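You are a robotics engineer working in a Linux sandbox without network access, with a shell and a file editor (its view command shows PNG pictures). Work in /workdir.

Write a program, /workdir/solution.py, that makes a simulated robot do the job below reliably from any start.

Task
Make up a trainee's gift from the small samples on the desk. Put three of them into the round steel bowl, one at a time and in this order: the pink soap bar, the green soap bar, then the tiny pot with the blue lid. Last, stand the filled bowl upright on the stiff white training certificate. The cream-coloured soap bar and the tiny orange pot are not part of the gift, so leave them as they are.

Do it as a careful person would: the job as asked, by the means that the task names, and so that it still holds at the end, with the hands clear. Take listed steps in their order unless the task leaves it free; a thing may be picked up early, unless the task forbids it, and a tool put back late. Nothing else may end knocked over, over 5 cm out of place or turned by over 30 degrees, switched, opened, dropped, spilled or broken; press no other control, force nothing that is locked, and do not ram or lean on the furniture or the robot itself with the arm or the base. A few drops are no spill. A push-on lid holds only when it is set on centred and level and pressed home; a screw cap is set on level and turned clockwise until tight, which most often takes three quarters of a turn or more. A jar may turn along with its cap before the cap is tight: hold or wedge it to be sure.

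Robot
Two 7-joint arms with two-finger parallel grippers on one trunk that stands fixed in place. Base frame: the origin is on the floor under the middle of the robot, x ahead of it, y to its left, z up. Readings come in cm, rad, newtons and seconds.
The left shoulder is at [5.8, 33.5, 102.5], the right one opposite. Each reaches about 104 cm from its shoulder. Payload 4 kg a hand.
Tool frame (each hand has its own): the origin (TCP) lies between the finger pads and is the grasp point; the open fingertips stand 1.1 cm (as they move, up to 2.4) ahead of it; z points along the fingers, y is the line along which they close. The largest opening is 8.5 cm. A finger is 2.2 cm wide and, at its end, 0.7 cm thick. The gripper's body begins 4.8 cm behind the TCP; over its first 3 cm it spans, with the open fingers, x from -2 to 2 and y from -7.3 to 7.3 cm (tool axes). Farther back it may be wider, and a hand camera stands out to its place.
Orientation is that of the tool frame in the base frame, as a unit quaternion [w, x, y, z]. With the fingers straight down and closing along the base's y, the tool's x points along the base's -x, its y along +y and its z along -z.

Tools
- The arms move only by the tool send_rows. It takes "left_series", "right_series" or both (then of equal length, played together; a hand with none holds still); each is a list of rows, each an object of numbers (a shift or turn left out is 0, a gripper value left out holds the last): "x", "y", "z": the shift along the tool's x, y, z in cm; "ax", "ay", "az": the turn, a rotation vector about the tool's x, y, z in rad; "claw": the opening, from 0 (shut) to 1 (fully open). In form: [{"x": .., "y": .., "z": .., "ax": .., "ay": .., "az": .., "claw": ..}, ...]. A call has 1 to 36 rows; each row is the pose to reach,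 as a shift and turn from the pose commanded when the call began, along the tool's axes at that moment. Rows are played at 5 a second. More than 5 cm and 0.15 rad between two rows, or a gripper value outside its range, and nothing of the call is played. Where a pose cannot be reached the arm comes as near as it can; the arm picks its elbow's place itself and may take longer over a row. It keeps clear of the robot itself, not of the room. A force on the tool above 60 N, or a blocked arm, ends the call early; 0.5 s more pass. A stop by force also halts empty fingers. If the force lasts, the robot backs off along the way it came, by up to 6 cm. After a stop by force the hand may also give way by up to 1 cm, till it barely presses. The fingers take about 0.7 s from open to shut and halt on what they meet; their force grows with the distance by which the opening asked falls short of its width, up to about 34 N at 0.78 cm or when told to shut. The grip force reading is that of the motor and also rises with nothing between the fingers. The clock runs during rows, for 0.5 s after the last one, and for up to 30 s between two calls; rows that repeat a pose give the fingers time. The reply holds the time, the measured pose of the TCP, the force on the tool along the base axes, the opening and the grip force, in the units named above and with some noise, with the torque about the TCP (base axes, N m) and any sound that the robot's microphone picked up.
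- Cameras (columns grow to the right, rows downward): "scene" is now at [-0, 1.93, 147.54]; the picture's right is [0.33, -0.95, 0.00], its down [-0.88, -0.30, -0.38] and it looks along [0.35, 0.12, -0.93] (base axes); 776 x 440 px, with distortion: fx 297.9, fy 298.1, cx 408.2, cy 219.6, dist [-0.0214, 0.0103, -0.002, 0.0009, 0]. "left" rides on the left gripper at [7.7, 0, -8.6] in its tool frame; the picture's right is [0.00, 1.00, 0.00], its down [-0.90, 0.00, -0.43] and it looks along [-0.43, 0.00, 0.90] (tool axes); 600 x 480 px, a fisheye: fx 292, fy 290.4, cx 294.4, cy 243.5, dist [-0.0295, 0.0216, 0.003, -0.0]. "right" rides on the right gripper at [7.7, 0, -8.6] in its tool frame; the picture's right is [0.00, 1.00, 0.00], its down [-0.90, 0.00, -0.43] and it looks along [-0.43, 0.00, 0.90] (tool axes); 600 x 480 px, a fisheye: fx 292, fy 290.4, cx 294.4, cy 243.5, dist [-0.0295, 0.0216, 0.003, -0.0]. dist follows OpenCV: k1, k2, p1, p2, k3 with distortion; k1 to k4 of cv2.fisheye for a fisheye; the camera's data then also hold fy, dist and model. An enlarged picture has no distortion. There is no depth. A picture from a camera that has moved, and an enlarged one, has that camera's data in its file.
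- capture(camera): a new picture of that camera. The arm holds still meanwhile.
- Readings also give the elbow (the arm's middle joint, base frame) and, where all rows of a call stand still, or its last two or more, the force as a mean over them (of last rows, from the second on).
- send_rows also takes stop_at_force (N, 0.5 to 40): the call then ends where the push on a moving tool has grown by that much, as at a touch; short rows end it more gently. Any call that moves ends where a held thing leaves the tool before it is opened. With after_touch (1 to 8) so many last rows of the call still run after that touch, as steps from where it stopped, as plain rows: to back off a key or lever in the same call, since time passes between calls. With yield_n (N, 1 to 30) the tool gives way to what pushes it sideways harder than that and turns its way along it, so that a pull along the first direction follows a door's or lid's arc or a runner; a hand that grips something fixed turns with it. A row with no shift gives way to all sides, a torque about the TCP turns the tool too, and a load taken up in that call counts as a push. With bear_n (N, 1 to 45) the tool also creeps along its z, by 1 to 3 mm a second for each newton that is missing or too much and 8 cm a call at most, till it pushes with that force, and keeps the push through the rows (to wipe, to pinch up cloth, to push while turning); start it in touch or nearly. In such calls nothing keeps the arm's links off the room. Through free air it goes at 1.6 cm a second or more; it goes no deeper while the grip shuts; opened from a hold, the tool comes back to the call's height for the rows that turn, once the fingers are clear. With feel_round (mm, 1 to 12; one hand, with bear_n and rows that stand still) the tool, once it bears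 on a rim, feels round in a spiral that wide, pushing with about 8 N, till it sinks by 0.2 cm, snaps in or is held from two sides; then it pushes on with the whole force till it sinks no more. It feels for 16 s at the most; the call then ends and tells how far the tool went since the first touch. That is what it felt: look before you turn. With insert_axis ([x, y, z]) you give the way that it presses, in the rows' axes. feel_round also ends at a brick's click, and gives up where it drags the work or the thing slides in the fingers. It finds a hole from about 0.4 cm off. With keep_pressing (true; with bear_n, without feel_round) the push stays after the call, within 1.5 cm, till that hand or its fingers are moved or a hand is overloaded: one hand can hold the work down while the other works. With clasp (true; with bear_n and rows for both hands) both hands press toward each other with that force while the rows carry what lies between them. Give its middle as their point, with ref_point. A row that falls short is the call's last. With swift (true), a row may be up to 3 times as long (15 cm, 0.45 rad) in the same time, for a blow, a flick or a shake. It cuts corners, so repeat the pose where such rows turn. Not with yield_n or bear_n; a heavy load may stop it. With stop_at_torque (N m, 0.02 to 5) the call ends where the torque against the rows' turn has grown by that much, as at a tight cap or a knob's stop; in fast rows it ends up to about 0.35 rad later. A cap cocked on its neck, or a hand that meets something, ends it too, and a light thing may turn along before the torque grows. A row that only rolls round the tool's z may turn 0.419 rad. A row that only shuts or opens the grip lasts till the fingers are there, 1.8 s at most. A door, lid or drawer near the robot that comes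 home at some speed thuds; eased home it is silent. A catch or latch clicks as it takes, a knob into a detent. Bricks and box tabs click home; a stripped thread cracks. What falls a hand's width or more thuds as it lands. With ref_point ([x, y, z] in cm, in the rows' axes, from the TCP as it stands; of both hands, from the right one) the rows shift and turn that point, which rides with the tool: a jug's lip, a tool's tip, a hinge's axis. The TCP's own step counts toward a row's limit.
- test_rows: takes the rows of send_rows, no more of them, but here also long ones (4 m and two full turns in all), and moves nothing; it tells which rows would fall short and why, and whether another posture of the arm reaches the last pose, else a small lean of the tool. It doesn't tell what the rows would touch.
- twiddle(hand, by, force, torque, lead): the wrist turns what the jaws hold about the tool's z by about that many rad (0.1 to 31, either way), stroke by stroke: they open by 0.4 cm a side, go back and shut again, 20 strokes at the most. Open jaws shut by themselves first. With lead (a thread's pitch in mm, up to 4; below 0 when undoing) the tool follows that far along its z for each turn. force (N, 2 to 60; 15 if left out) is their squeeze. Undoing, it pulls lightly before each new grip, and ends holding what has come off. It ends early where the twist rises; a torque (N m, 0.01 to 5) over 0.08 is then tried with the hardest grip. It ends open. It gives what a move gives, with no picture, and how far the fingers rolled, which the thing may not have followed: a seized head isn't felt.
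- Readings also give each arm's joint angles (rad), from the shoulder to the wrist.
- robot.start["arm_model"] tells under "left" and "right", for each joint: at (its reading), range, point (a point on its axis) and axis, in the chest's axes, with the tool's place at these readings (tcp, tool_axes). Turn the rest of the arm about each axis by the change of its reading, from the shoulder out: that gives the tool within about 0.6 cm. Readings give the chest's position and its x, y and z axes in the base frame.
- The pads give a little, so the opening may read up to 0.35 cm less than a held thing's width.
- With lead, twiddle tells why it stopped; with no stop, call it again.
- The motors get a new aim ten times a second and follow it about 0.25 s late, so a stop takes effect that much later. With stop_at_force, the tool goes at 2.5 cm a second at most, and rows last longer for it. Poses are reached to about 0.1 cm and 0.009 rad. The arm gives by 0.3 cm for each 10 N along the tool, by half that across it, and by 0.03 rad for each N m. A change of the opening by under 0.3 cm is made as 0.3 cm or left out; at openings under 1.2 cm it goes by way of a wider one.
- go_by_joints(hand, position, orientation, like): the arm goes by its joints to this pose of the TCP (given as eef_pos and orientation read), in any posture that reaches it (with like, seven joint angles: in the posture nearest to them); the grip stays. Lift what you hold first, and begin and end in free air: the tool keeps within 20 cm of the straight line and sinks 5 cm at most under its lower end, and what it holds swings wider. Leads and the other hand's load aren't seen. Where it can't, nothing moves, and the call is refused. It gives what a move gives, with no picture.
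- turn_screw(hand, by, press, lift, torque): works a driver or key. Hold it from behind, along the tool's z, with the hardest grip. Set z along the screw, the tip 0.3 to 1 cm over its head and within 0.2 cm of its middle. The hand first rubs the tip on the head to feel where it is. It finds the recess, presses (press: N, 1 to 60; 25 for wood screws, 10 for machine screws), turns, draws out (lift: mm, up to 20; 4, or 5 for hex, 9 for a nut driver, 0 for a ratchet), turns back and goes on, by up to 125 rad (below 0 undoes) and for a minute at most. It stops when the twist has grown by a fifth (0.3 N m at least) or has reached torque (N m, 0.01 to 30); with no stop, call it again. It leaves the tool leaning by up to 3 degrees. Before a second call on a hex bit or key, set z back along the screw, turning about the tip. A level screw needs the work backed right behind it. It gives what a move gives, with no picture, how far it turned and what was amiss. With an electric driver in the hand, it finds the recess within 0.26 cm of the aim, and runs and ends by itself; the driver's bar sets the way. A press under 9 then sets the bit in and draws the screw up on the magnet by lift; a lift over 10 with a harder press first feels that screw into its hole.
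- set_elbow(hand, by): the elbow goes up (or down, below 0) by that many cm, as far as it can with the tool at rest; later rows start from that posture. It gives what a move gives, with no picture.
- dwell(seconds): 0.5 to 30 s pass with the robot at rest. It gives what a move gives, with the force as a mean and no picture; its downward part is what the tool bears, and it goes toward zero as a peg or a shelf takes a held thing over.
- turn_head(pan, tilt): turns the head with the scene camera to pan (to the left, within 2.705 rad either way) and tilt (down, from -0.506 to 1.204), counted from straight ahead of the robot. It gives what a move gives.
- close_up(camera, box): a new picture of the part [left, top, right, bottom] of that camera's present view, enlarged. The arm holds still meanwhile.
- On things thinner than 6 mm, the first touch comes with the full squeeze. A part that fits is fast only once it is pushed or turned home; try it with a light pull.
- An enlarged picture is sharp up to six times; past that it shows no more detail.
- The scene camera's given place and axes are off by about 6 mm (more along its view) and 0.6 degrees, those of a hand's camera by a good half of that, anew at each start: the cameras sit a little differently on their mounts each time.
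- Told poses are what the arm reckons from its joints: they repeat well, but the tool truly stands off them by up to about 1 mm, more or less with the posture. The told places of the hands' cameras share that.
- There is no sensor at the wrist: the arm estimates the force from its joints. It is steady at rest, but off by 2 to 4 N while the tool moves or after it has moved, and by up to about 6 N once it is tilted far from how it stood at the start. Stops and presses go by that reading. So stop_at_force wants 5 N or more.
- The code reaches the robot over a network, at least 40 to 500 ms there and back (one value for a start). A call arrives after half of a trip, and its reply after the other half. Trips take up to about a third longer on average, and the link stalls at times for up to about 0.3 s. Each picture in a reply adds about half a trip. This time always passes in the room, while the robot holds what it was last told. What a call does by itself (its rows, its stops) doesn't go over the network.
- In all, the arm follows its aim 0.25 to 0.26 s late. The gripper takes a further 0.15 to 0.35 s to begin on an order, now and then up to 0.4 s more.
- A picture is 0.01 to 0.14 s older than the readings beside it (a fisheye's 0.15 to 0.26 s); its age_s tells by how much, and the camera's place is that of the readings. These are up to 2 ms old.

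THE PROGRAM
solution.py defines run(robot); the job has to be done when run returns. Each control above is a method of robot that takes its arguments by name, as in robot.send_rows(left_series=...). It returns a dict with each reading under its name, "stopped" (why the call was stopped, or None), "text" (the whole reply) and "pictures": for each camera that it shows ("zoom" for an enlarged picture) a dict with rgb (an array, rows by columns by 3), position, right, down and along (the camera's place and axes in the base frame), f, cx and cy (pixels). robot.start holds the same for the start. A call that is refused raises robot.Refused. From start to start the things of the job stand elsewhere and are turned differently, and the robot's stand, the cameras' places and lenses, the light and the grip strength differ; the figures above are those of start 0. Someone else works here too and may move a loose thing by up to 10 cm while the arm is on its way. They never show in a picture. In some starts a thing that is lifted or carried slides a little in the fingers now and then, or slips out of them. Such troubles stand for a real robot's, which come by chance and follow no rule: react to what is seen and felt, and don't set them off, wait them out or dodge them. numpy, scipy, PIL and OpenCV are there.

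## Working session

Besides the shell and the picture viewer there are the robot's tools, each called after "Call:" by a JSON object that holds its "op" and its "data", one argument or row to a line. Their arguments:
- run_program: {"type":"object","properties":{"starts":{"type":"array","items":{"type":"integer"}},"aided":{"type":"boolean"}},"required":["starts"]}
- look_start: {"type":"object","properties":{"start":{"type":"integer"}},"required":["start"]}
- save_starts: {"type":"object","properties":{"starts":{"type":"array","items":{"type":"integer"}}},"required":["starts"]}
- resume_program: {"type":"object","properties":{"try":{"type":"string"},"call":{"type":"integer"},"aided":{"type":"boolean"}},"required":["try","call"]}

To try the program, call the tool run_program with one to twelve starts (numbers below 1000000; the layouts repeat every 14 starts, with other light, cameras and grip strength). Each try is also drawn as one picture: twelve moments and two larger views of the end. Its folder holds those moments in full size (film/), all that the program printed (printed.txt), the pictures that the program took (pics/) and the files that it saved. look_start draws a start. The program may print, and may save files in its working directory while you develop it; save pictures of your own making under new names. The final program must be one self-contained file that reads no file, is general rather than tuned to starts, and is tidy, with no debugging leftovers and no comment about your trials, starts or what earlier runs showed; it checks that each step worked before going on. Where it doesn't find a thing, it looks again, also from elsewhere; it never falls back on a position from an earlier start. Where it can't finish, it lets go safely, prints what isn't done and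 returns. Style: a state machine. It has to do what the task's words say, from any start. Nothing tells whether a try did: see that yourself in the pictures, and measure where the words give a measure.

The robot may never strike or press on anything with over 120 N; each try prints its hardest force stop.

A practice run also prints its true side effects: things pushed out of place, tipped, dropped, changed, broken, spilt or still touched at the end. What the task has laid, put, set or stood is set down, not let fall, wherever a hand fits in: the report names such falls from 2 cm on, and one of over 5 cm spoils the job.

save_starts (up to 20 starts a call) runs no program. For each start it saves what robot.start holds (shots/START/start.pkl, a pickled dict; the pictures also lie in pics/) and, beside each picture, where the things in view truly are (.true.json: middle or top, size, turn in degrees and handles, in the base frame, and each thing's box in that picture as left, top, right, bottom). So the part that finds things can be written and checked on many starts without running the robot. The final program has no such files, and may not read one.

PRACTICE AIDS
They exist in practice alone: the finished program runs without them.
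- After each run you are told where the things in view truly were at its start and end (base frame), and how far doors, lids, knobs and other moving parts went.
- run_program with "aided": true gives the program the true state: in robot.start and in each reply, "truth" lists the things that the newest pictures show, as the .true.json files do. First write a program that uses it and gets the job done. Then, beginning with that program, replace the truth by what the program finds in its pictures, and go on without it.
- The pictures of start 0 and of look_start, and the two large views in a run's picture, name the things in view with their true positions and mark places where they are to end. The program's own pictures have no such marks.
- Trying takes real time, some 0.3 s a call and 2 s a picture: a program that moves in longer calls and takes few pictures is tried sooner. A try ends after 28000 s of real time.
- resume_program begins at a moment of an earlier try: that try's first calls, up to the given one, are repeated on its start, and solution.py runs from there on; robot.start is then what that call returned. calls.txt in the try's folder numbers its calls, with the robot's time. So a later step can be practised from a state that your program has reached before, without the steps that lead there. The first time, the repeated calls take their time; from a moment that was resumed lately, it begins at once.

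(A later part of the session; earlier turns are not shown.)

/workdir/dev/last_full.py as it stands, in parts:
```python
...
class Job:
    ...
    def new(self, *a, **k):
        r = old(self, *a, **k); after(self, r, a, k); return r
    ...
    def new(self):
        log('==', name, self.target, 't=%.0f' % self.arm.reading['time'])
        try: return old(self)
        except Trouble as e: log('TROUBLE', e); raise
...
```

Call:
{"op": "run_program", "data": {
  "starts": [101,202,303,404,505,606,707,808,909,1010,1111,1212]
}}

```text
start 101: the program ran to its end; ended at 188 s after 75 calls; force stops 0; side effects: none; picture: runs/019_start101/film.png
truly, at the start (base frame, cm): unstamped soap bar middle [61.9, -1.7, 76.2], turned 177.0 degrees; steel wash bowl middle [60.0, 30.0, 78.8], turned 90.0 degrees; unstamped soap bar middle [73.0, 9.0, 76.2], turned 90.0 degrees; sample pot middle [73.0, 19.0, 76.4], turned 90.0 degrees; certificate holder middle [37.3, 16.4, 75.3], turned -81.0 degrees; toner box lid middle [34.2, -24.8, 87.2], turned to 4.6 degrees (shut 0.0, open 130.0); toner box middle [33.8, -24.8, 80.6], turned 92.0 degrees; new toner cartridge middle [33.8, -24.8, 79.4], turned 92.0 degrees; wrapping paper offcut middle [65.0, -16.2, 75.0], its own corners [[79.1, -26.1, 75.0], [80.7, -9.2, 75.0], [50.9, -6.3, 75.0], [49.3, -23.2, 75.0]], 100% lying open; unstamped soap bar middle [62.0, 49.0, 76.2], turned 90.0 degrees; green folder middle [41.2, 54.5, 75.5], its own corners [[48.9, 41.2, 75.3], [49.8, 67.2, 75.5], [33.5, 67.8, 75.5], [32.6, 41.8, 75.4]], 100% lying open; red board folder middle [41.6, 59.5, 75.2], turned 87.0 degrees; large white wrapping sheet middle [67.2, 30.5, 75.0], its own corners [[81.6, -8.1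, 75.0], [88.7, 65.6, 75.0], [52.8, 69.1, 75.1], [45.7, -4.6, 75.0]], 100% lying open
truly, at the end (base frame, cm): unstamped soap bar middle [38.9, 20.9, 77.6], turned 164.0 degrees; steel wash bowl middle [37.8, 17.2, 79.3], turned 96.0 degrees; unstamped soap bar middle [36.0, 14.5, 77.6], turned 75.0 degrees; sample pot middle [42.4, 14.4, 77.8], turned 68.0 degrees; certificate holder middle [37.4, 16.3, 75.3], turned -81.0 degrees; toner box lid middle [34.2, -24.8, 87.2], turned to 4.6 degrees (shut 0.0, open 130.0); large white wrapping sheet middle [67.2, 30.5, 75.0], its own corners [[81.6, -8.0, 75.0], [88.7, 65.6, 75.0], [52.8, 69.1, 75.1], [45.8, -4.6, 75.0]], 100% lying open; toner box middle [33.8, -24.8, 80.6], turned 92.0 degrees; sample pot middle [76.0, 31.0, 76.4], turned 90.0 degrees; new toner cartridge middle [33.8, -24.8, 79.4], turned 92.0 degrees
truly, parts that move: toner box lid turns from 0 (shut) to 130 (open) degrees: 4.6 at the start, 4.6 to 4.6 on the way, 4.6 at the end
The gift is made up and stands on the certificate.

start 202: the program ran to its end; ended at 166 s after 75 calls; force stops 0; side effects: none; picture: runs/019_start202/film.png
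truly, at the start (base frame, cm): unstamped soap bar middle [63.0, -5.8, 76.2], turned -150.0 degrees; steel wash bowl middle [55.0, 25.0, 78.8], turned 90.0 degrees; unstamped soap bar middle [68.0, 4.0, 76.2], turned 90.0 degrees; sample pot middle [68.0, 14.0, 76.4], turned 90.0 degrees; certificate holder middle [29.9, 10.3, 75.3], turned -69.0 degrees; toner box lid middle [29.2, -29.8, 87.2], turned to 4.6 degrees (shut 0.0, open 130.0); unstamped soap bar middle [57.0, 44.0, 76.2], turned 90.0 degrees; large white wrapping sheet middle [62.2, 25.5, 75.0], its own corners [[76.6, -13.1, 75.0], [83.7, 60.6, 75.0], [47.8, 64.1, 75.1], [40.7, -9.6, 75.0]], 100% lying open; green folder middle [36.2, 49.5, 75.5], its own corners [[43.9, 36.2, 75.3], [44.8, 62.2, 75.5], [28.5, 62.8, 75.5], [27.6, 36.8, 75.4]], 100% lying open; toner box middle [28.8, -29.8, 80.6], turned 92.0 degrees; sample pot middle [71.0, 26.0, 76.4], turned 90.0 degrees; wrapping paper offcut middle [60.0, -21.2, 75.0], its own corners [[74.1, -31.1, 75.0], [75.7, -14.2, 75.0], [45.9, -11.3, 75.0], [44.3, -28.2, 75.0]], 100% lying open; red board folder middle [36.6, 54.5, 75.2], turned 87.0 degrees
truly, at the end (base frame, cm): unstamped soap bar middle [28.7, 13.0, 77.6], turned -143.0 degrees; steel wash bowl middle [30.9, 10.0, 79.3], turned 96.0 degrees; unstamped soap bar middle [32.3, 6.4, 77.6], turned 127.0 degrees; sample pot middle [36.2, 11.7, 77.8], turned 122.0 degrees; certificate holder middle [29.9, 10.2, 75.3], turned -69.0 degrees; toner box lid middle [29.2, -29.8, 87.2], turned to 4.6 degrees (shut 0.0, open 130.0); large white wrapping sheet middle [62.2, 25.5, 75.0], its own corners [[76.6, -13.1, 75.0], [83.7, 60.6, 75.0], [47.8, 64.0, 75.1], [40.7, -9.6, 75.0]], 100%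 lying open; sample pot middle [71.0, 26.0, 76.4], turned 90.0 degrees; toner box middle [28.8, -29.8, 80.6], turned 92.0 degrees; new toner cartridge middle [28.8, -29.8, 79.4], turned 92.0 degrees; unstamped soap bar middle [57.0, 44.0, 76.2], turned 90.0 degrees
truly, parts that move: toner box lid turns from 0 (shut) to 130 (open) degrees: 4.6 at the start, 4.6 to 4.6 on the way, 4.6 at the end
The gift is made up and stands on the certificate.

start 303: the program ran to its end; ended at 197 s after 75 calls; force stops 0; side effects: none; picture: runs/019_start303/film.png
truly, at the start (base frame, cm): unstamped soap bar middle [62.2, -0.7, 76.2], turned -149.0 degrees; steel wash bowl middle [60.0, 25.0, 78.8], turned 90.0 degrees; unstamped soap bar middle [73.0, 4.0, 76.2], turned 90.0 degrees; sample pot middle [73.0, 14.0, 76.4], turned 90.0 degrees; certificate holder middle [34.3, 17.0, 75.2], turned -77.0 degrees; toner box lid middle [34.2, -29.7, 87.2], turned to 4.6 degrees (shut 0.0, open 130.0); green folder middle [41.2, 49.5, 75.5], its own corners [[48.9, 36.2, 75.3], [49.8, 62.2, 75.5], [33.4, 62.8, 75.5], [32.5, 36.8, 75.4]], 100% lying open; unstamped soap bar middle [62.0, 44.0, 76.2], turned 90.0 degrees; large white wrapping sheet middle [67.2, 25.5, 75.0], its own corners [[81.6, -13.0, 75.0], [88.6, 60.6, 75.0], [52.8, 64.1, 75.1], [45.7, -9.6, 75.0]], 100% lying open; red board folder middle [41.6, 54.5, 75.2], turned 87.0 degrees; toner box middle [33.8, -29.8, 80.6], turned 92.0 degrees; new toner cartridge middle [33.8, -29.8, 79.4], turned 92.0 degrees
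truly, at the end (base frame, cm): unstamped soap bar middle [32.9, 19.5, 77.6], turned -144.0 degrees; steel wash bowl middle [34.9, 16.7, 79.3], turned 95.0 degrees; unstamped soap bar middle [37.4, 14.1, 77.6], turned 125.0 degrees; sample pot middle [32.4, 11.4, 77.8], turned -20.0 degrees; certificate holder middle [34.3, 16.8, 75.2], turned -77.0 degrees; toner box lid middle [34.2, -29.7, 87.2], turned to 4.6 degrees (shut 0.0, open 130.0); large white wrapping sheet middle [67.2, 25.5, 75.0], its own corners [[81.6, -13.0, 75.0], [88.6, 60.6, 75.0], [52.8, 64.1, 75.1], [45.7, -9.6, 75.0]], 100% lying open; toner box middle [33.8, -29.8, 80.6], turned 92.0 degrees; new toner cartridge middle [33.8, -29.8, 79.4], turned 92.0 degrees; sample pot middle [76.0, 26.0, 76.4], turned 90.0 degrees; unstamped soap bar middle [62.0, 44.0, 76.2], turned 90.0 degrees
truly, parts that move: toner box lid turns from 0 (shut) to 130 (open) degrees: 4.6 at the start, 4.6 to 4.6 on the way, 4.6 at the end
The gift is made up and stands on the certificate.

start 404: the program ran to its end; ended at 181 s after 81 calls; force stops 0; side effects: none; picture: runs/019_start404/film.png
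truly, at the start (base frame, cm): unstamped soap bar middle [54.6, -6.2, 76.2], turned -91.0 degrees; steel wash bowl middle [51.3, 16.0, 78.8], turned 92.0 degrees; unstamped soap bar middle [68.0, 4.0, 76.2], turned 90.0 degrees; sample pot middle [68.0, 14.0, 76.4], turned 90.0 degrees; certificate holder middle [30.2, 0.4, 75.2], turned 88.0 degrees; toner box lid middle [29.2, -29.8, 87.2], turned to 4.6 degrees (shut 0.0, open 130.0); unstamped soap bar middle [57.0, 44.0, 76.2], turned 90.0 degrees; large white wrapping sheet middle [62.2, 25.5, 75.0], its own corners [[76.6, -13.0, 75.0], [83.6, 60.6, 75.0], [47.8, 64.1, 75.1], [40.7, -9.6, 75.0]], 100% lying open; toner box middle [28.8, -29.8, 80.6], turned 92.0 degrees; new toner cartridge middle [28.8, -29.8, 79.4], turned 92.0 degrees; wrapping paper offcut middle [60.0, -21.2, 75.0], its own corners [[74.1, -31.1, 75.0], [75.8, -14.1, 75.0], [45.9, -11.3, 75.0], [44.3, -28.2, 75.0]], 100% lying open; green folder middle [36.2, 49.5, 75.5], its own corners [[43.9, 36.2, 75.3], [44.8, 62.2, 75.5], [28.4, 62.8, 75.5], [27.5, 36.8, 75.4]], 100% lying open; sample pot middle [71.0, 26.0, 76.4], turned 90.0 degrees; red board folder middle [36.6, 54.5, 75.2], turned 87.0 degrees
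truly, at the end (base frame, cm): unstamped soap bar middle [34.4, 1.1, 77.6], turned -77.0 degrees; steel wash bowl middle [30.9, 0.2, 79.3], turned 97.0 degrees; unstamped soap bar middle [28.1, -1.7, 77.6], turned -167.0 degrees; sample pot middle [28.5, 5.8, 77.8], turned -152.0 degrees; certificate holder middle [30.2, 0.3, 75.2], turned 88.0 degrees; toner box lid middle [29.2, -29.8, 87.2], turned to 4.6 degrees (shut 0.0, open 130.0); large white wrapping sheet middle [62.2, 25.5, 75.0], its own corners [[76.6, -13.0, 75.0], [83.6, 60.6, 75.0], [47.8, 64.1, 75.1], [40.7, -9.6, 75.0]], 100% lying open; sample pot middle [71.0, 26.0, 76.4], turned 90.0 degrees; toner box middle [28.8, -29.8, 80.6], turned 92.0 degrees; new toner cartridge middle [28.8, -29.8, 79.4], turned 92.0 degrees; unstamped soap bar middle [57.0, 44.0, 76.2], turned 90.0 degrees
truly, parts that move: toner box lid turns from 0 (shut) to 130 (open) degrees: 4.6 at the start, 4.6 to 4.6 on the way, 4.6 at the end
The gift is made up and stands on the certificate.

start 505: the program ran to its end; ended at 167 s after 75 calls; force stops 0; side effects: none; picture: runs/019_start505/film.png
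truly, at the start (base frame, cm): unstamped soap bar middle [61.7, 1.9, 76.2], turned 19.0 degrees; steel wash bowl middle [60.0, 25.0, 78.8], turned 90.0 degrees; unstamped soap bar middle [73.0, 4.0, 76.2], turned 90.0 degrees; sample pot middle [73.0, 14.0, 76.4], turned 90.0 degrees; certificate holder middle [35.7, 16.2, 75.3], turned 166.0 degrees; toner box lid middle [34.2, -29.8, 87.2], turned to 4.6 degrees (shut 0.0, open 130.0); toner box middle [33.8, -29.8, 80.6], turned 92.0 degrees; new toner cartridge middle [33.8, -29.8, 79.4], turned 92.0 degrees; green folder middle [41.2, 49.5, 75.5], its own corners [[48.9, 36.2, 75.3], [49.8, 62.2, 75.5], [33.5, 62.8, 75.5], [32.6, 36.8, 75.4]], 100% lying open; wrapping paper offcut middle [65.0, -21.2, 75.0], its own corners [[79.1, -31.1, 75.0], [80.7, -14.2, 75.0], [50.9, -11.3, 75.0], [49.3, -28.2, 75.0]], 100% lying open; red board folder middle [41.6, 54.5, 75.2], turned 87.0 degrees; unstamped soap bar middle [62.0, 44.0, 76.2], turned 90.0 degrees
truly, at the end (base frame, cm): unstamped soap bar middle [34.0, 19.0, 77.6], turned 33.0 degrees; steel wash bowl middle [35.9, 16.0, 79.3], turned 92.0 degrees; unstamped soap bar middle [38.4, 13.0, 77.6], turned 123.0 degrees; sample pot middle [33.0, 10.7, 77.8], turned -22.0 degrees; certificate holder middle [35.6, 16.1, 75.3], turned 166.0 degrees; toner box lid middle [34.2, -29.8, 87.2], turned to 4.6 degrees (shut 0.0, open 130.0); large white wrapping sheet middle [67.2, 25.5, 75.0], its own corners [[81.6, -13.0, 75.0], [88.7, 60.6, 75.0], [52.8, 64.0, 75.1], [45.8, -9.6, 75.0]], 100% lying open; toner box middle [33.8, -29.8, 80.6], turned 92.0 degrees; sample pot middle [76.0, 26.0, 76.4], turned 90.0 degrees; new toner cartridge middle [33.8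, -29.8, 79.4], turned 92.0 degrees; unstamped soap bar middle [62.0, 44.0, 76.2], turned 90.0 degrees
truly, parts that move: toner box lid turns from 0 (shut) to 130 (open) degrees: 4.6 at the start, 4.6 to 4.6 on the way, 4.6 at the end
The gift is made up and stands on the certificate.

start 606: the program ran to its end; ended at 233 s after 92 calls; force stops 0; side effects: none; picture: runs/019_start606/film.png
truly, at the start (base frame, cm): unstamped soap bar middle [52.9, -7.4, 76.2], turned -179.0 degrees; steel wash bowl middle [50.8, 25.0, 78.8], turned -98.0 degrees; unstamped soap bar middle [73.0, 4.0, 76.2], turned 90.0 degrees; sample pot middle [73.0, 14.0, 76.4], turned 90.0 degrees; certificate holder middle [38.0, 0.8, 75.2], turned -95.0 degrees; toner box lid middle [34.2, -29.7, 87.2], turned to 4.6 degrees (shut 0.0, open 130.0); toner box middle [33.8, -29.8, 80.6], turned 92.0 degrees; new toner cartridge middle [33.8, -29.8, 79.4], turned 92.0 degrees; green folder middle [41.2, 49.5, 75.5], its own corners [[48.9, 36.2, 75.3], [49.8, 62.2, 75.5], [33.4, 62.8, 75.5], [32.5, 36.8, 75.4]], 100% lying open; unstamped soap bar middle [62.0, 44.0, 76.2], turned 90.0 degrees; large white wrapping sheet middle [67.2, 25.5, 75.0], its own corners [[81.6, -13.0, 75.0], [88.6, 60.6, 75.0], [52.8, 64.1, 75.1], [45.7, -9.6, 75.0]], 100% lying open; wrapping paper offcut middle [65.0, -21.2, 75.0], its own corners [[79.1, -31.1, 75.0], [80.8, -14.1, 75.0], [50.9, -11.3, 75.0], [49.3, -28.2, 75.0]], 100% lying open; red board folder middle [41.6, 54.5, 75.2], turned 87.0 degrees
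truly, at the end (base frame, cm): unstamped soap bar middle [40.0, 3.9, 77.6], turned 148.0 degrees; steel wash bowl middle [38.1, 0.7, 79.3], turned -98.0 degrees; unstamped soap bar middle [35.2, -1.2, 77.6], turned 59.0 degrees; sample pot middle [41.4, -3.3, 77.8], turned 55.0 degrees; certificate holder middle [38.1, 0.7, 75.2], turned -95.0 degrees; toner box lid middle [34.2, -29.7, 87.2], turned to 4.6 degrees (shut 0.0, open 130.0); large white wrapping sheet middle [67.2, 25.5, 75.0], its own corners [[81.6, -13.0, 75.0], [88.6, 60.6, 75.0], [52.8, 64.1, 75.1], [45.7, -9.6, 75.0]], 100% lying open; toner box middle [33.8, -29.8, 80.6], turned 92.0 degrees; new toner cartridge middle [33.8, -29.8, 79.4], turned 92.0 degrees; sample pot middle [76.0, 26.0, 76.4], turned 90.0 degrees; unstamped soap bar middle [62.0, 44.0, 76.2], turned 90.0 degrees
truly, parts that move: toner box lid turns from 0 (shut) to 130 (open) degrees: 4.6 at the start, 4.6 to 4.6 on the way, 4.6 at the end
carry_sample: the pink soap bar has slipped out of the fingers
The gift is made up and stands on the certificate.

start 707: the program ran to its end; ended at 184 s after 76 calls; force stops 0; side effects: none; picture: runs/019_start707/film.png
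truly, at the start (base frame, cm): unstamped soap bar middle [64.8, -6.7, 76.2], turned 83.0 degrees; steel wash bowl middle [55.0, 25.0, 78.8], turned 90.0 degrees; unstamped soap bar middle [68.0, 4.0, 76.2], turned 90.0 degrees; sample pot middle [68.0, 14.0, 76.4], turned 90.0 degrees; certificate holder middle [30.7, 1.1, 75.3], turned 98.0 degrees; toner box lid middle [29.2, -29.8, 87.2], turned to 4.6 degrees (shut 0.0, open 130.0); unstamped soap bar middle [57.0, 44.0, 76.2], turned 90.0 degrees; large white wrapping sheet middle [62.2, 25.5, 75.0], its own corners [[76.6, -13.0, 75.0], [83.6, 60.6, 75.0], [47.8, 64.1, 75.1], [40.7, -9.6, 75.0]], 100% lying open; toner box middle [28.8, -29.8, 80.6], turned 92.0 degrees; wrapping paper offcut middle [60.0, -21.2, 75.0], its own corners [[74.1, -31.1, 75.0], [75.8, -14.1, 75.0], [45.9, -11.3, 75.0], [44.3, -28.2, 75.0]], 100% lying open; green folder middle [36.2, 49.5, 75.5], its own corners [[43.9, 36.2, 75.3], [44.8, 62.2, 75.5], [28.4, 62.8, 75.5], [27.5, 36.8, 75.4]], 100% lying open; new toner cartridge middle [28.8, -29.8, 79.4], turned 92.0 degrees; sample pot middle [71.0, 26.0, 76.4], turned 90.0 degrees; red board folder middle [36.6, 54.5, 75.2], turned 87.0 degrees
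truly, at the end (base frame, cm): unstamped soap bar middle [26.8, 0.8, 77.6], turned 79.0 degrees; steel wash bowl middle [30.4, 1.0, 79.3], turned 87.0 degrees; unstamped soap bar middle [33.9, -0.5, 77.6], turned 178.0 degrees; sample pot middle [31.7, 6.0, 77.8], turned -178.0 degrees; certificate holder middle [30.7, 1.1, 75.3], turned 98.0 degrees; toner box lid middle [29.2, -29.8, 87.2], turned to 4.6 degrees (shut 0.0, open 130.0); large white wrapping sheet middle [62.2, 25.5, 75.0], its own corners [[76.6, -13.0, 75.0], [83.6, 60.6, 75.0], [47.8, 64.1, 75.1], [40.7, -9.6, 75.0]], 100% lying open; sample pot middle [71.0, 26.0, 76.4], turned 90.0 degrees; toner box middle [28.8, -29.8, 80.6], turned 92.0 degrees; new toner cartridge middle [28.8, -29.8, 79.4], turned 92.0 degrees; unstamped soap bar middle [57.0, 44.0, 76.2], turned 90.0 degrees
truly, parts that move: toner box lid turns from 0 (shut) to 130 (open) degrees: 4.6 at the start, 4.6 to 4.6 on the way, 4.6 at the end
The gift is made up and stands on the certificate.

start 808: the program ran to its end; ended at 194 s after 86 calls; force stops 0; side effects: none; picture: runs/019_start808/film.png
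truly, at the start (base frame, cm): unstamped soap bar middle [61.6, -5.6, 76.2], turned 19.0 degrees; steel wash bowl middle [55.0, 25.0, 78.8], turned 90.0 degrees; unstamped soap bar middle [68.0, 4.0, 76.2], turned 90.0 degrees; sample pot middle [68.0, 14.0, 76.4], turned 90.0 degrees; certificate holder middle [30.3, 17.2, 75.2], turned 77.0 degrees; toner box lid middle [29.2, -29.8, 87.2], turned to 4.6 degrees (shut 0.0, open 130.0); unstamped soap bar middle [57.0, 44.0, 76.2], turned 90.0 degrees; green folder middle [36.2, 49.5, 75.5], its own corners [[43.9, 36.2, 75.3], [44.8, 62.2, 75.5], [28.5, 62.8, 75.5], [27.6, 36.8, 75.4]], 100% lying open; wrapping paper offcut middle [60.0, -21.2, 75.0], its own corners [[74.1, -31.1, 75.0], [75.7, -14.2, 75.0], [45.9, -11.3, 75.0], [44.3, -28.2, 75.0]], 100% lying open; toner box middle [28.8, -29.8, 80.6], turned 92.0 degrees; new toner cartridge middle [28.8, -29.8, 79.4], turned 92.0 degrees; red board folder middle [36.6, 54.5, 75.2], turned 87.0 degrees; large white wrapping sheet middle [62.2, 25.5, 75.0], its own corners [[76.6, -13.1, 75.0], [83.7, 60.6, 75.0], [47.8, 64.1, 75.1], [40.7, -9.6, 75.0]], 100% lying open
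truly, at the end (base frame, cm): unstamped soap bar middle [28.8, 20.4, 77.6], turned 36.0 degrees; steel wash bowl middle [31.2, 17.2, 79.3], turned 96.0 degrees; unstamped soap bar middle [33.9, 15.4, 77.6], turned 125.0 degrees; sample pot middle [28.0, 13.0, 77.8], turned -20.0 degrees; certificate holder middle [30.3, 17.0, 75.2], turned 77.0 degrees; toner box lid middle [29.2, -29.8, 87.2], turned to 4.6 degrees (shut 0.0, open 130.0); large white wrapping sheet middle [62.2, 25.5, 75.0], its own corners [[76.6, -13.0, 75.0], [83.6, 60.6, 75.0], [47.8, 64.0, 75.1], [40.8, -9.6, 75.0]], 100% lying open; sample pot middle [71.0, 26.0, 76.4], turned 90.0 degrees; toner box middle [28.8, -29.8, 80.6], turned 92.0 degrees; new toner cartridge middle [28.8, -29.8, 79.4], turned 92.0 degrees; unstamped soap bar middle [57.0, 44.0, 76.2], turned 90.0 degrees
truly, parts that move: toner box lid turns from 0 (shut) to 130 (open) degrees: 4.6 at the start, 4.6 to 4.6 on the way, 4.6 at the end
carry_sample: the green soap bar has slipped out of the fingers
The gift is made up and stands on the certificate.

start 909: the program ran to its end; ended at 167 s after 75 calls; force stops 0; side effects: none; picture: runs/019_start909/film.png
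truly, at the start (base frame, cm): unstamped soap bar middle [62.0, -0.9, 76.2], turned 9.0 degrees; steel wash bowl middle [56.3, 23.4, 78.8], turned -173.0 degrees; unstamped soap bar middle [73.0, 4.0, 76.2], turned 90.0 degrees; sample pot middle [73.0, 14.0, 76.4], turned 90.0 degrees; certificate holder middle [31.4, 6.8, 75.2], turned -94.0 degrees; toner box lid middle [34.2, -29.8, 87.2], turned to 4.6 degrees (shut 0.0, open 130.0); toner box middle [33.8, -29.8, 80.6], turned 92.0 degrees; new toner cartridge middle [33.8, -29.8, 79.4], turned 92.0 degrees
truly, at the end (base frame, cm): unstamped soap bar middle [30.6, 10.7, 77.6], turned 6.0 degrees; steel wash bowl middle [31.0, 6.9, 79.3], turned -175.0 degrees; unstamped soap bar middle [32.4, 3.5, 77.6], turned 98.0 degrees; sample pot middle [36.8, 6.7, 77.8], turned 112.0 degrees; certificate holder middle [31.4, 6.6, 75.2], turned -94.0 degrees; toner box lid middle [34.2, -29.8, 87.2], turned to 4.6 degrees (shut 0.0, open 130.0); large white wrapping sheet middle [67.2, 25.5, 75.0], its own corners [[81.6, -13.1, 75.0], [88.7, 60.6, 75.0], [52.8, 64.1, 75.1], [45.7, -9.6, 75.0]], 100% lying open; toner box middle [33.8, -29.8, 80.6], turned 92.0 degrees; new toner cartridge middle [33.8, -29.8, 79.4], turned 92.0 degrees; sample pot middle [76.0, 26.0, 76.4], turned 90.0 degrees; unstamped soap bar middle [62.0, 44.0, 76.2], turned 90.0 degrees
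truly, parts that move: toner box lid turns from 0 (shut) to 130 (open) degrees: 4.6 at the start, 4.6 to 4.6 on the way, 4.6 at the end
The gift is made up and stands on the certificate.

start 1010: the program ran to its end; ended at 185 s after 75 calls; force stops 0; side effects: none; picture: runs/019_start1010/film.png
truly, at the start (base frame, cm): unstamped soap bar middle [56.6, 6.3, 76.2], turned 129.0 degrees; steel wash bowl middle [52.4, 28.1, 78.8], turned 86.0 degrees; unstamped soap bar middle [68.0, 9.0, 76.2], turned 90.0 degrees; sample pot middle [68.0, 19.0, 76.4], turned 90.0 degrees; certificate holder middle [32.8, 22.5, 75.2], turned -94.0 degrees; toner box lid middle [29.2, -24.8, 87.2], turned to 4.6 degrees (shut 0.0, open 130.0); unstamped soap bar middle [57.0, 49.0, 76.2], turned 90.0 degrees; large white wrapping sheet middle [62.2, 30.5, 75.0], its own corners [[76.6, -8.0, 75.0], [83.6, 65.6, 75.0], [47.8, 69.1, 75.1], [40.7, -4.6, 75.0]], 100% lying open; green folder middle [36.2, 54.5, 75.5], its own corners [[43.9, 41.2, 75.3], [44.8, 67.2, 75.5], [28.4, 67.8, 75.5], [27.5, 41.8, 75.4]], 100% lying open; toner box middle [28.8, -24.8, 80.6], turned 92.0 degrees; new toner cartridge middle [28.8, -24.8, 79.4], turned 92.0 degrees; sample pot middle [71.0, 31.0, 76.4], turned 90.0 degrees; red board folder middle [36.6, 59.5, 75.2], turned 87.0 degrees; wrapping paper offcut middle [60.0, -16.2, 75.0], its own corners [[74.1, -26.1, 75.0], [75.7, -9.1, 75.0], [45.9, -6.3, 75.0], [44.3, -23.2, 75.0]], 100% lying open
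truly, at the end (base frame, cm): unstamped soap bar middle [35.0, 25.0, 77.6], turned 129.0 degrees; steel wash bowl middle [32.1, 22.6, 79.3], turned 81.0 degrees; unstamped soap bar middle [30.3, 19.8, 77.6], turned -140.0 degrees; sample pot middle [35.5, 17.7, 77.8], turned 40.0 degrees; certificate holder middle [32.8, 22.4, 75.2], turned -94.0 degrees; toner box lid middle [29.2, -24.8, 87.2], turned to 4.6 degrees (shut 0.0, open 130.0); large white wrapping sheet middle [62.2, 30.5, 75.0], its own corners [[76.6, -8.0, 75.0], [83.6, 65.6, 75.0], [47.8, 69.1, 75.1], [40.7, -4.6, 75.0]], 100% lying open; sample pot middle [71.0, 31.0, 76.4], turned 90.0 degrees; toner box middle [28.8, -24.8, 80.6], turned 92.0 degrees; new toner cartridge middle [28.8, -24.8, 79.4], turned 92.0 degrees
truly, parts that move: toner box lid turns from 0 (shut) to 130 (open) degrees: 4.6 at the start, 4.6 to 4.6 on the way, 4.6 at the end
The gift is made up and stands on the certificate.

start 1111: the program ran to its end; ended at 210 s after 76 calls; force stops 0; side effects: none; picture: runs/019_start1111/film.png
truly, at the start (base frame, cm): unstamped soap bar middle [69.2, -1.8, 76.2], turned 145.0 degrees; steel wash bowl middle [60.0, 30.0, 78.8], turned 90.0 degrees; unstamped soap bar middle [73.0, 9.0, 76.2], turned 90.0 degrees; sample pot middle [73.0, 19.0, 76.4], turned 90.0 degrees; certificate holder middle [33.9, 10.8, 75.2], turned -105.0 degrees; toner box lid middle [34.2, -24.7, 87.2], turned to 4.6 degrees (shut 0.0, open 130.0); large white wrapping sheet middle [67.2, 30.5, 75.0], its own corners [[81.6, -8.0, 75.0], [88.6, 65.6, 75.0], [52.8, 69.1, 75.1], [45.7, -4.6, 75.0]], 100% lying open; unstamped soap bar middle [62.0, 49.0, 76.2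], turned 90.0 degrees; green folder middle [41.2, 54.5, 75.5], its own corners [[48.9, 41.2, 75.3], [49.8, 67.2, 75.5], [33.4, 67.8, 75.5], [32.5, 41.8, 75.4]], 100% lying open; sample pot middle [76.0, 31.0, 76.4], turned 90.0 degrees; toner box middle [33.8, -24.8, 80.6], turned 92.0 degrees; new toner cartridge middle [33.8, -24.8, 79.4], turned 92.0 degrees; red board folder middle [41.6, 59.5, 75.2], turned 87.0 degrees
truly, at the end (base frame, cm): unstamped soap bar middle [32.2, 7.1, 77.6], turned 143.0 degrees; steel wash bowl middle [33.8, 10.8, 79.3], turned 88.0 degrees; unstamped soap bar middle [36.9, 12.0, 77.6], turned -126.0 degrees; sample pot middle [31.4, 15.8, 77.8], turned -141.0 degrees; certificate holder middle [33.9, 10.6, 75.2], turned -105.0 degrees; toner box lid middle [34.2, -24.7, 87.2], turned to 4.6 degrees (shut 0.0, open 130.0); large white wrapping sheet middle [67.2, 30.5, 75.0], its own corners [[81.6, -8.0, 75.0], [88.6, 65.6, 75.0], [52.8, 69.1, 75.1], [45.7, -4.6, 75.0]], 100% lying open; toner box middle [33.8, -24.8, 80.6], turned 92.0 degrees; sample pot middle [76.0, 31.0, 76.4], turned 90.0 degrees; new toner cartridge middle [33.8, -24.8, 79.4], turned 92.0 degrees
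truly, parts that move: toner box lid turns from 0 (shut) to 130 (open) degrees: 4.6 at the start, 4.6 to 4.6 on the way, 4.6 at the end
The gift is made up and stands on the certificate.

start 1212: the program ran to its end; ended at 167 s after 76 calls; force stops 0; side effects: none; picture: runs/019_start1212/film.png
truly, at the start (base frame, cm): unstamped soap bar middle [62.0, 1.5, 76.2], turned -20.0 degrees; steel wash bowl middle [60.0, 30.0, 78.8], turned 90.0 degrees; unstamped soap bar middle [73.0, 9.0, 76.2], turned 90.0 degrees; sample pot middle [73.0, 19.0, 76.4], turned 90.0 degrees; certificate holder middle [35.2, 13.8, 75.3], turned -172.0 degrees; toner box lid middle [34.2, -24.7, 87.2], turned to 4.6 degrees (shut 0.0, open 130.0); toner box middle [33.8, -24.8, 80.6], turned 92.0 degrees; new toner cartridge middle [33.8, -24.8, 79.4], turned 92.0 degrees; wrapping paper offcut middle [65.0, -16.2, 75.0], its own corners [[79.1, -26.1, 75.0], [80.7, -9.1, 75.0], [50.9, -6.3, 75.0], [49.3, -23.2, 75.0]], 100% lying open; green folder middle [41.2, 54.5, 75.5], its own corners [[48.9, 41.2, 75.3], [49.8, 67.2, 75.5], [33.4, 67.8, 75.5], [32.5, 41.8, 75.4]], 100% lying open; unstamped soap bar middle [62.0, 49.0, 76.2], turned 90.0 degrees
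truly, at the end (base frame, cm): unstamped soap bar middle [36.8, 17.8, 77.6], turned -18.0 degrees; steel wash bowl middle [35.6, 14.3, 79.3], turned 96.0 degrees; unstamped soap bar middle [35.3, 10.6, 77.6], turned 71.0 degrees; sample pot middle [41.5, 12.2, 77.8], turned 86.0 degrees; certificate holder middle [35.4, 13.7, 75.3], turned -172.0 degrees; toner box lid middle [34.2, -24.7, 87.2], turned to 4.6 degrees (shut 0.0, open 130.0); large white wrapping sheet middle [67.2, 30.5, 75.0], its own corners [[81.6, -8.0, 75.0], [88.6, 65.6, 75.0], [52.8, 69.1, 75.1], [45.8, -4.6, 75.0]], 100% lying open; toner box middle [33.8, -24.8, 80.6], turned 92.0 degrees; sample pot middle [76.0, 31.0, 76.4], turned 90.0 degrees; new toner cartridge middle [33.8, -24.8, 79.4], turned 92.0 degrees
truly, parts that move: toner box lid turns from 0 (shut) to 130 (open) degrees: 4.6 at the start, 4.6 to 4.6 on the way, 4.6 at the end
The gift is made up and stands on the certificate.
```

```bash
cd /workdir/runs; python3 - <<'E'
from PIL import Image, ImageDraw
import glob
S=[101,202,303,404,505,606,707,808,909,1010,1111,1212]
W=Image.new('RGB',(4*450,3*360))
for i,s in enumerate(S):
    f=sorted(glob.glob(f'019_start{s}/pics/*_left.png'))[-1]
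    im=Image.open(f).convert('RGB').resize((450,360),Image.LANCZOS); ImageDraw.Draw(im).text((4,4),str(s),fill=(255,255,0))
    W.paste(im,(i%4*450,i//4*360))
W.save('/workdir/tmp_end_hand.png')
W=Image.new('RGB',(4*450,3*330))
for i,s in enumerate(S):
    f=sorted(glob.glob(f'019_start{s}/film/*.png'))[-1]
    im=Image.open(f).convert('RGB').crop((110,20,520,320)).resize((450,330),Image.LANCZOS); ImageDraw.Draw(im).text((4,4),str(s),fill=(255,0,0))
    W.paste(im,(i%4*450,i//4*330))
W.save('/workdir/tmp_end_film.png')
E
cmp 019_start101/solution.py ../solution.py && echo same; for s in 404 606 808; do echo $s; cat 019_start$s/printed.txt; done
```

```text
same
404
The gift is made up and stands on the certificate.
606
carry_sample: the pink soap bar has slipped out of the fingers
The gift is made up and stands on the certificate.
808
carry_sample: the green soap bar has slipped out of the fingers
The gift is made up and stands on the certificate.
```

View /workdir/tmp_end_hand.png

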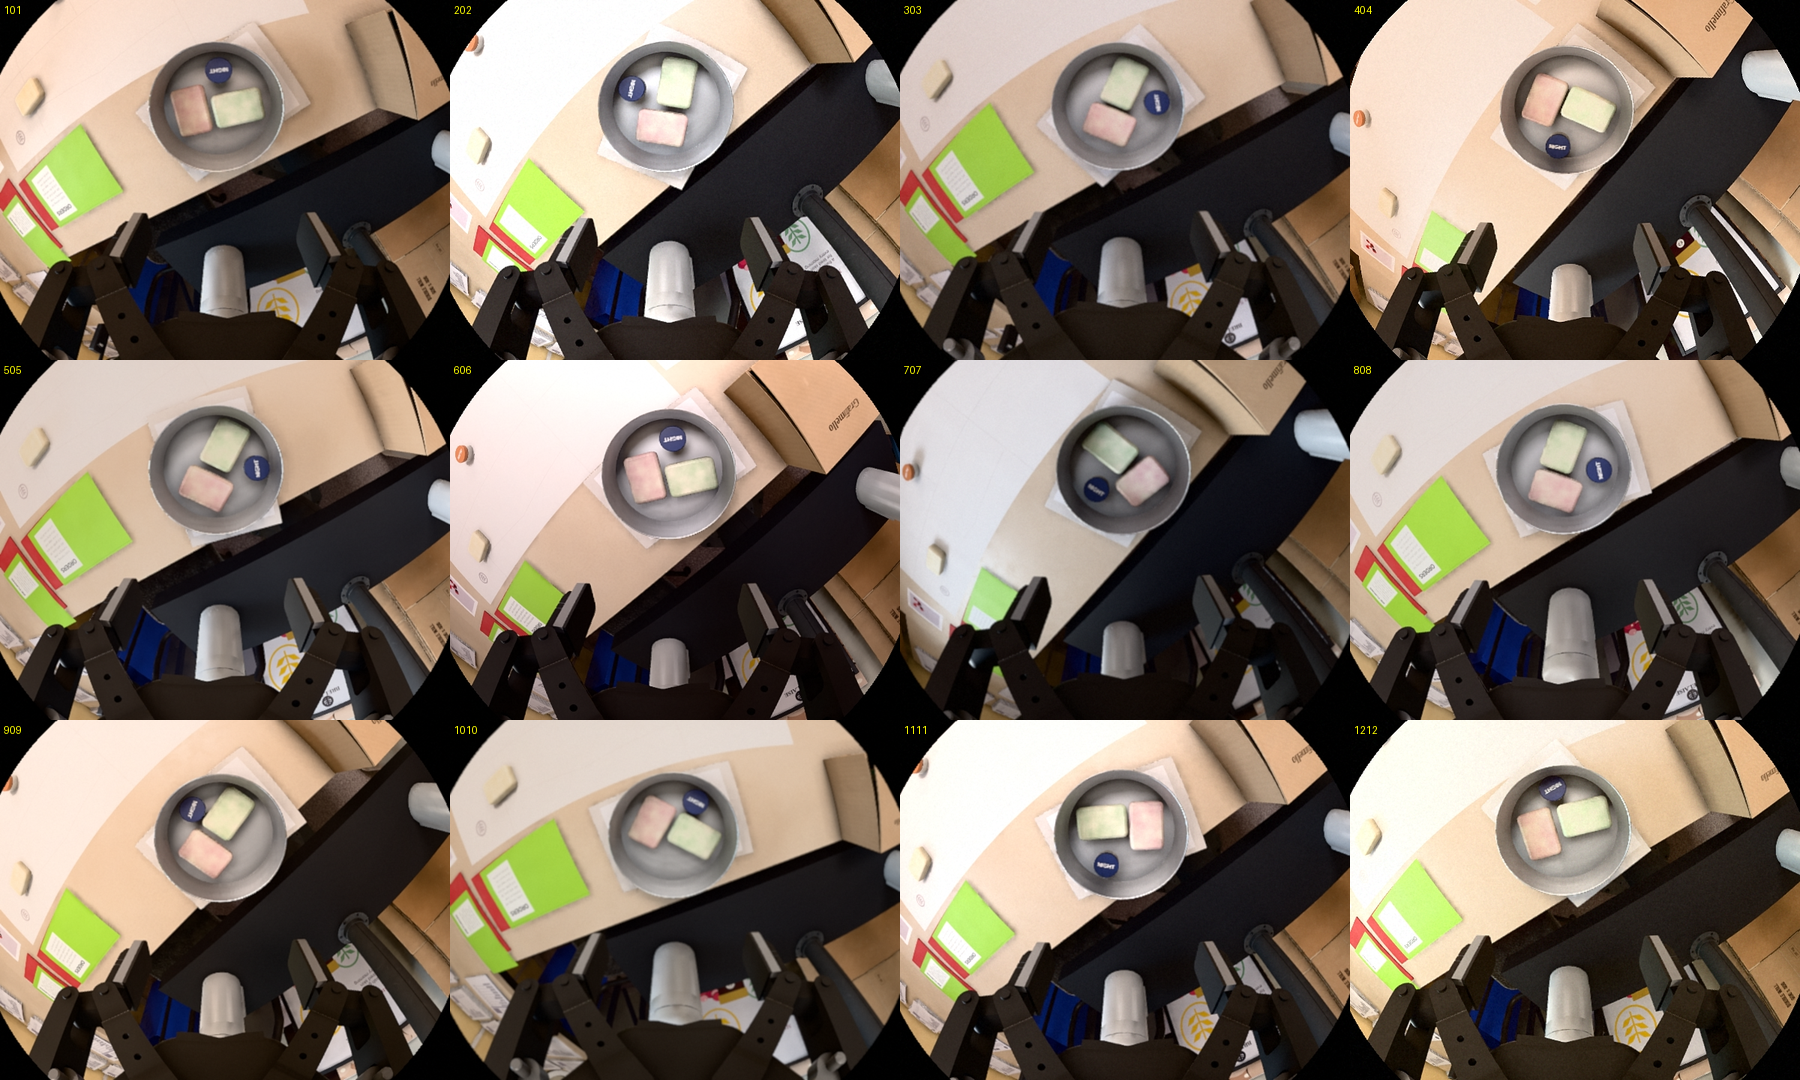

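View /workdir/tmp_end_film.png

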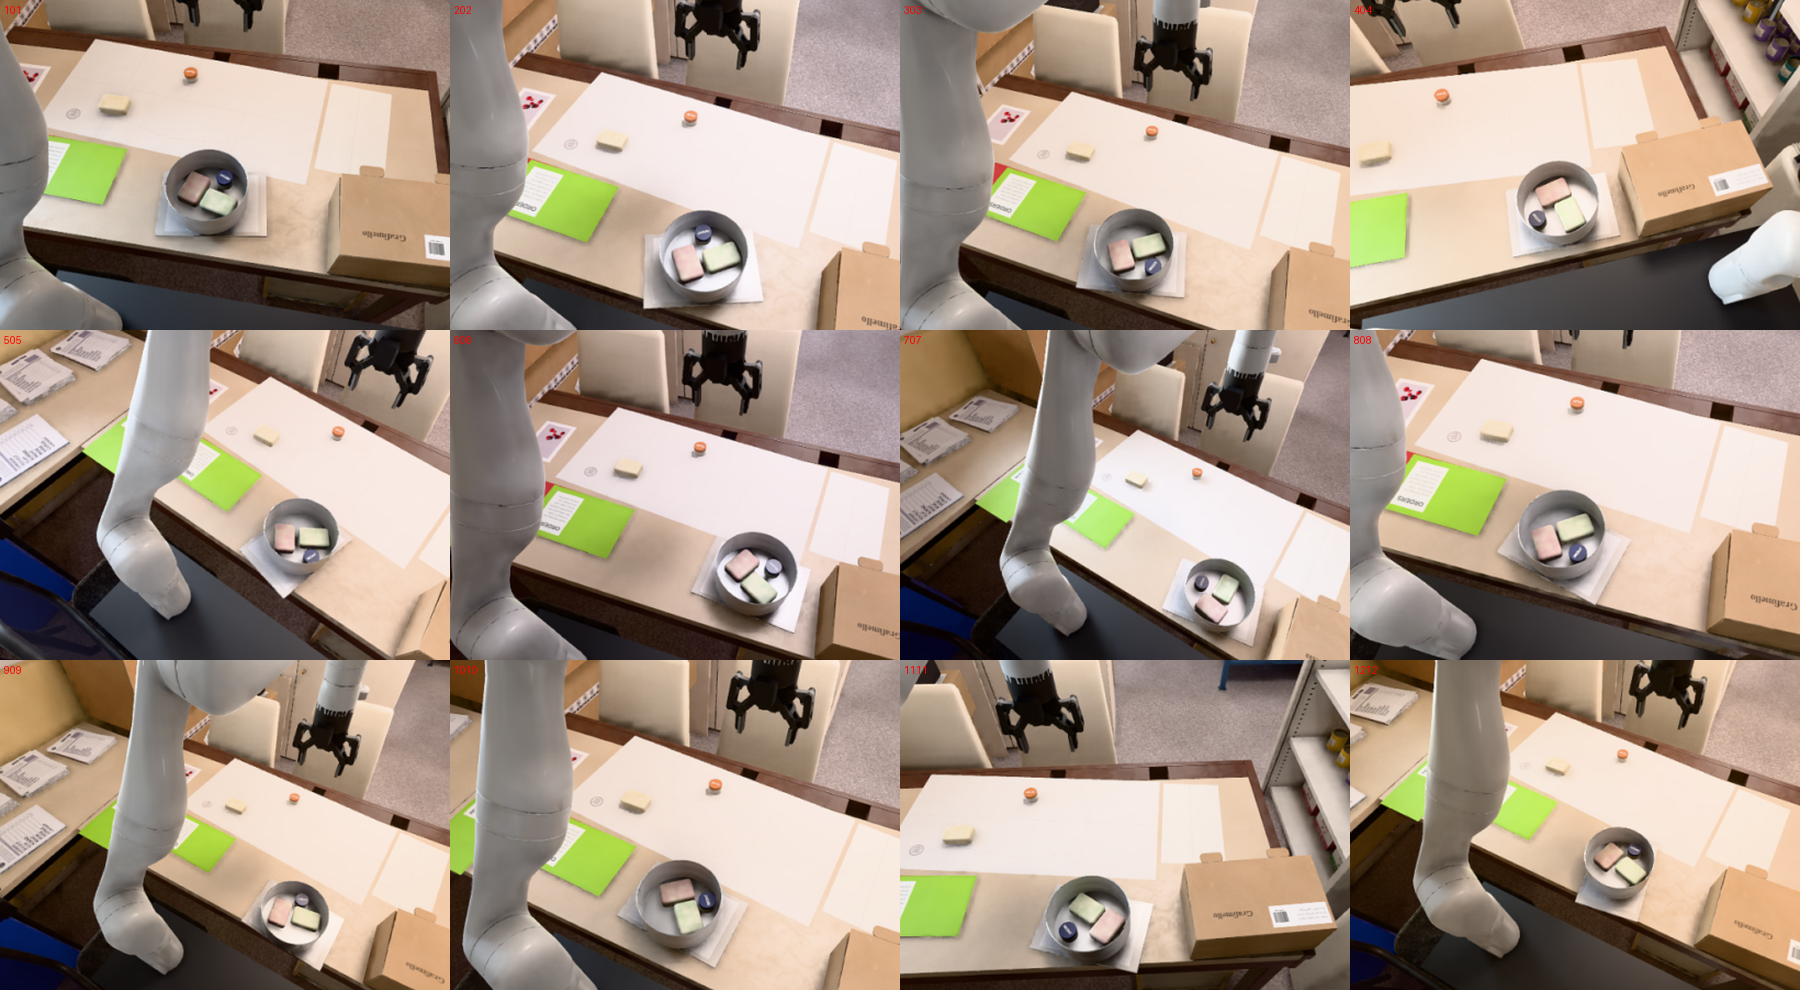

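```bash
cd /workdir/runs; python3 - <<'E'
from PIL import Image, ImageDraw
import glob
for s,name in ((606,'a'),(808,'b'),(404,'c')):
    F=sorted(glob.glob(f'019_start{s}/pics/*_left.png'))[1:]
    print(s,len(F))
    W=Image.new('RGB',(7*260,((len(F)+6)//7)*208))
    for i,f in enumerate(F):
        im=Image.open(f).convert('RGB').resize((260,208),Image.LANCZOS); ImageDraw.Draw(im).text((2,2),f.split('/')[-1][:3],fill=(255,255,0))
        W.paste(im,(i%7*260,i//7*208))
    W.save(f'/workdir/tmp_seq_{name}.png')
E
```

```text
606 28
808 25
404 25
```

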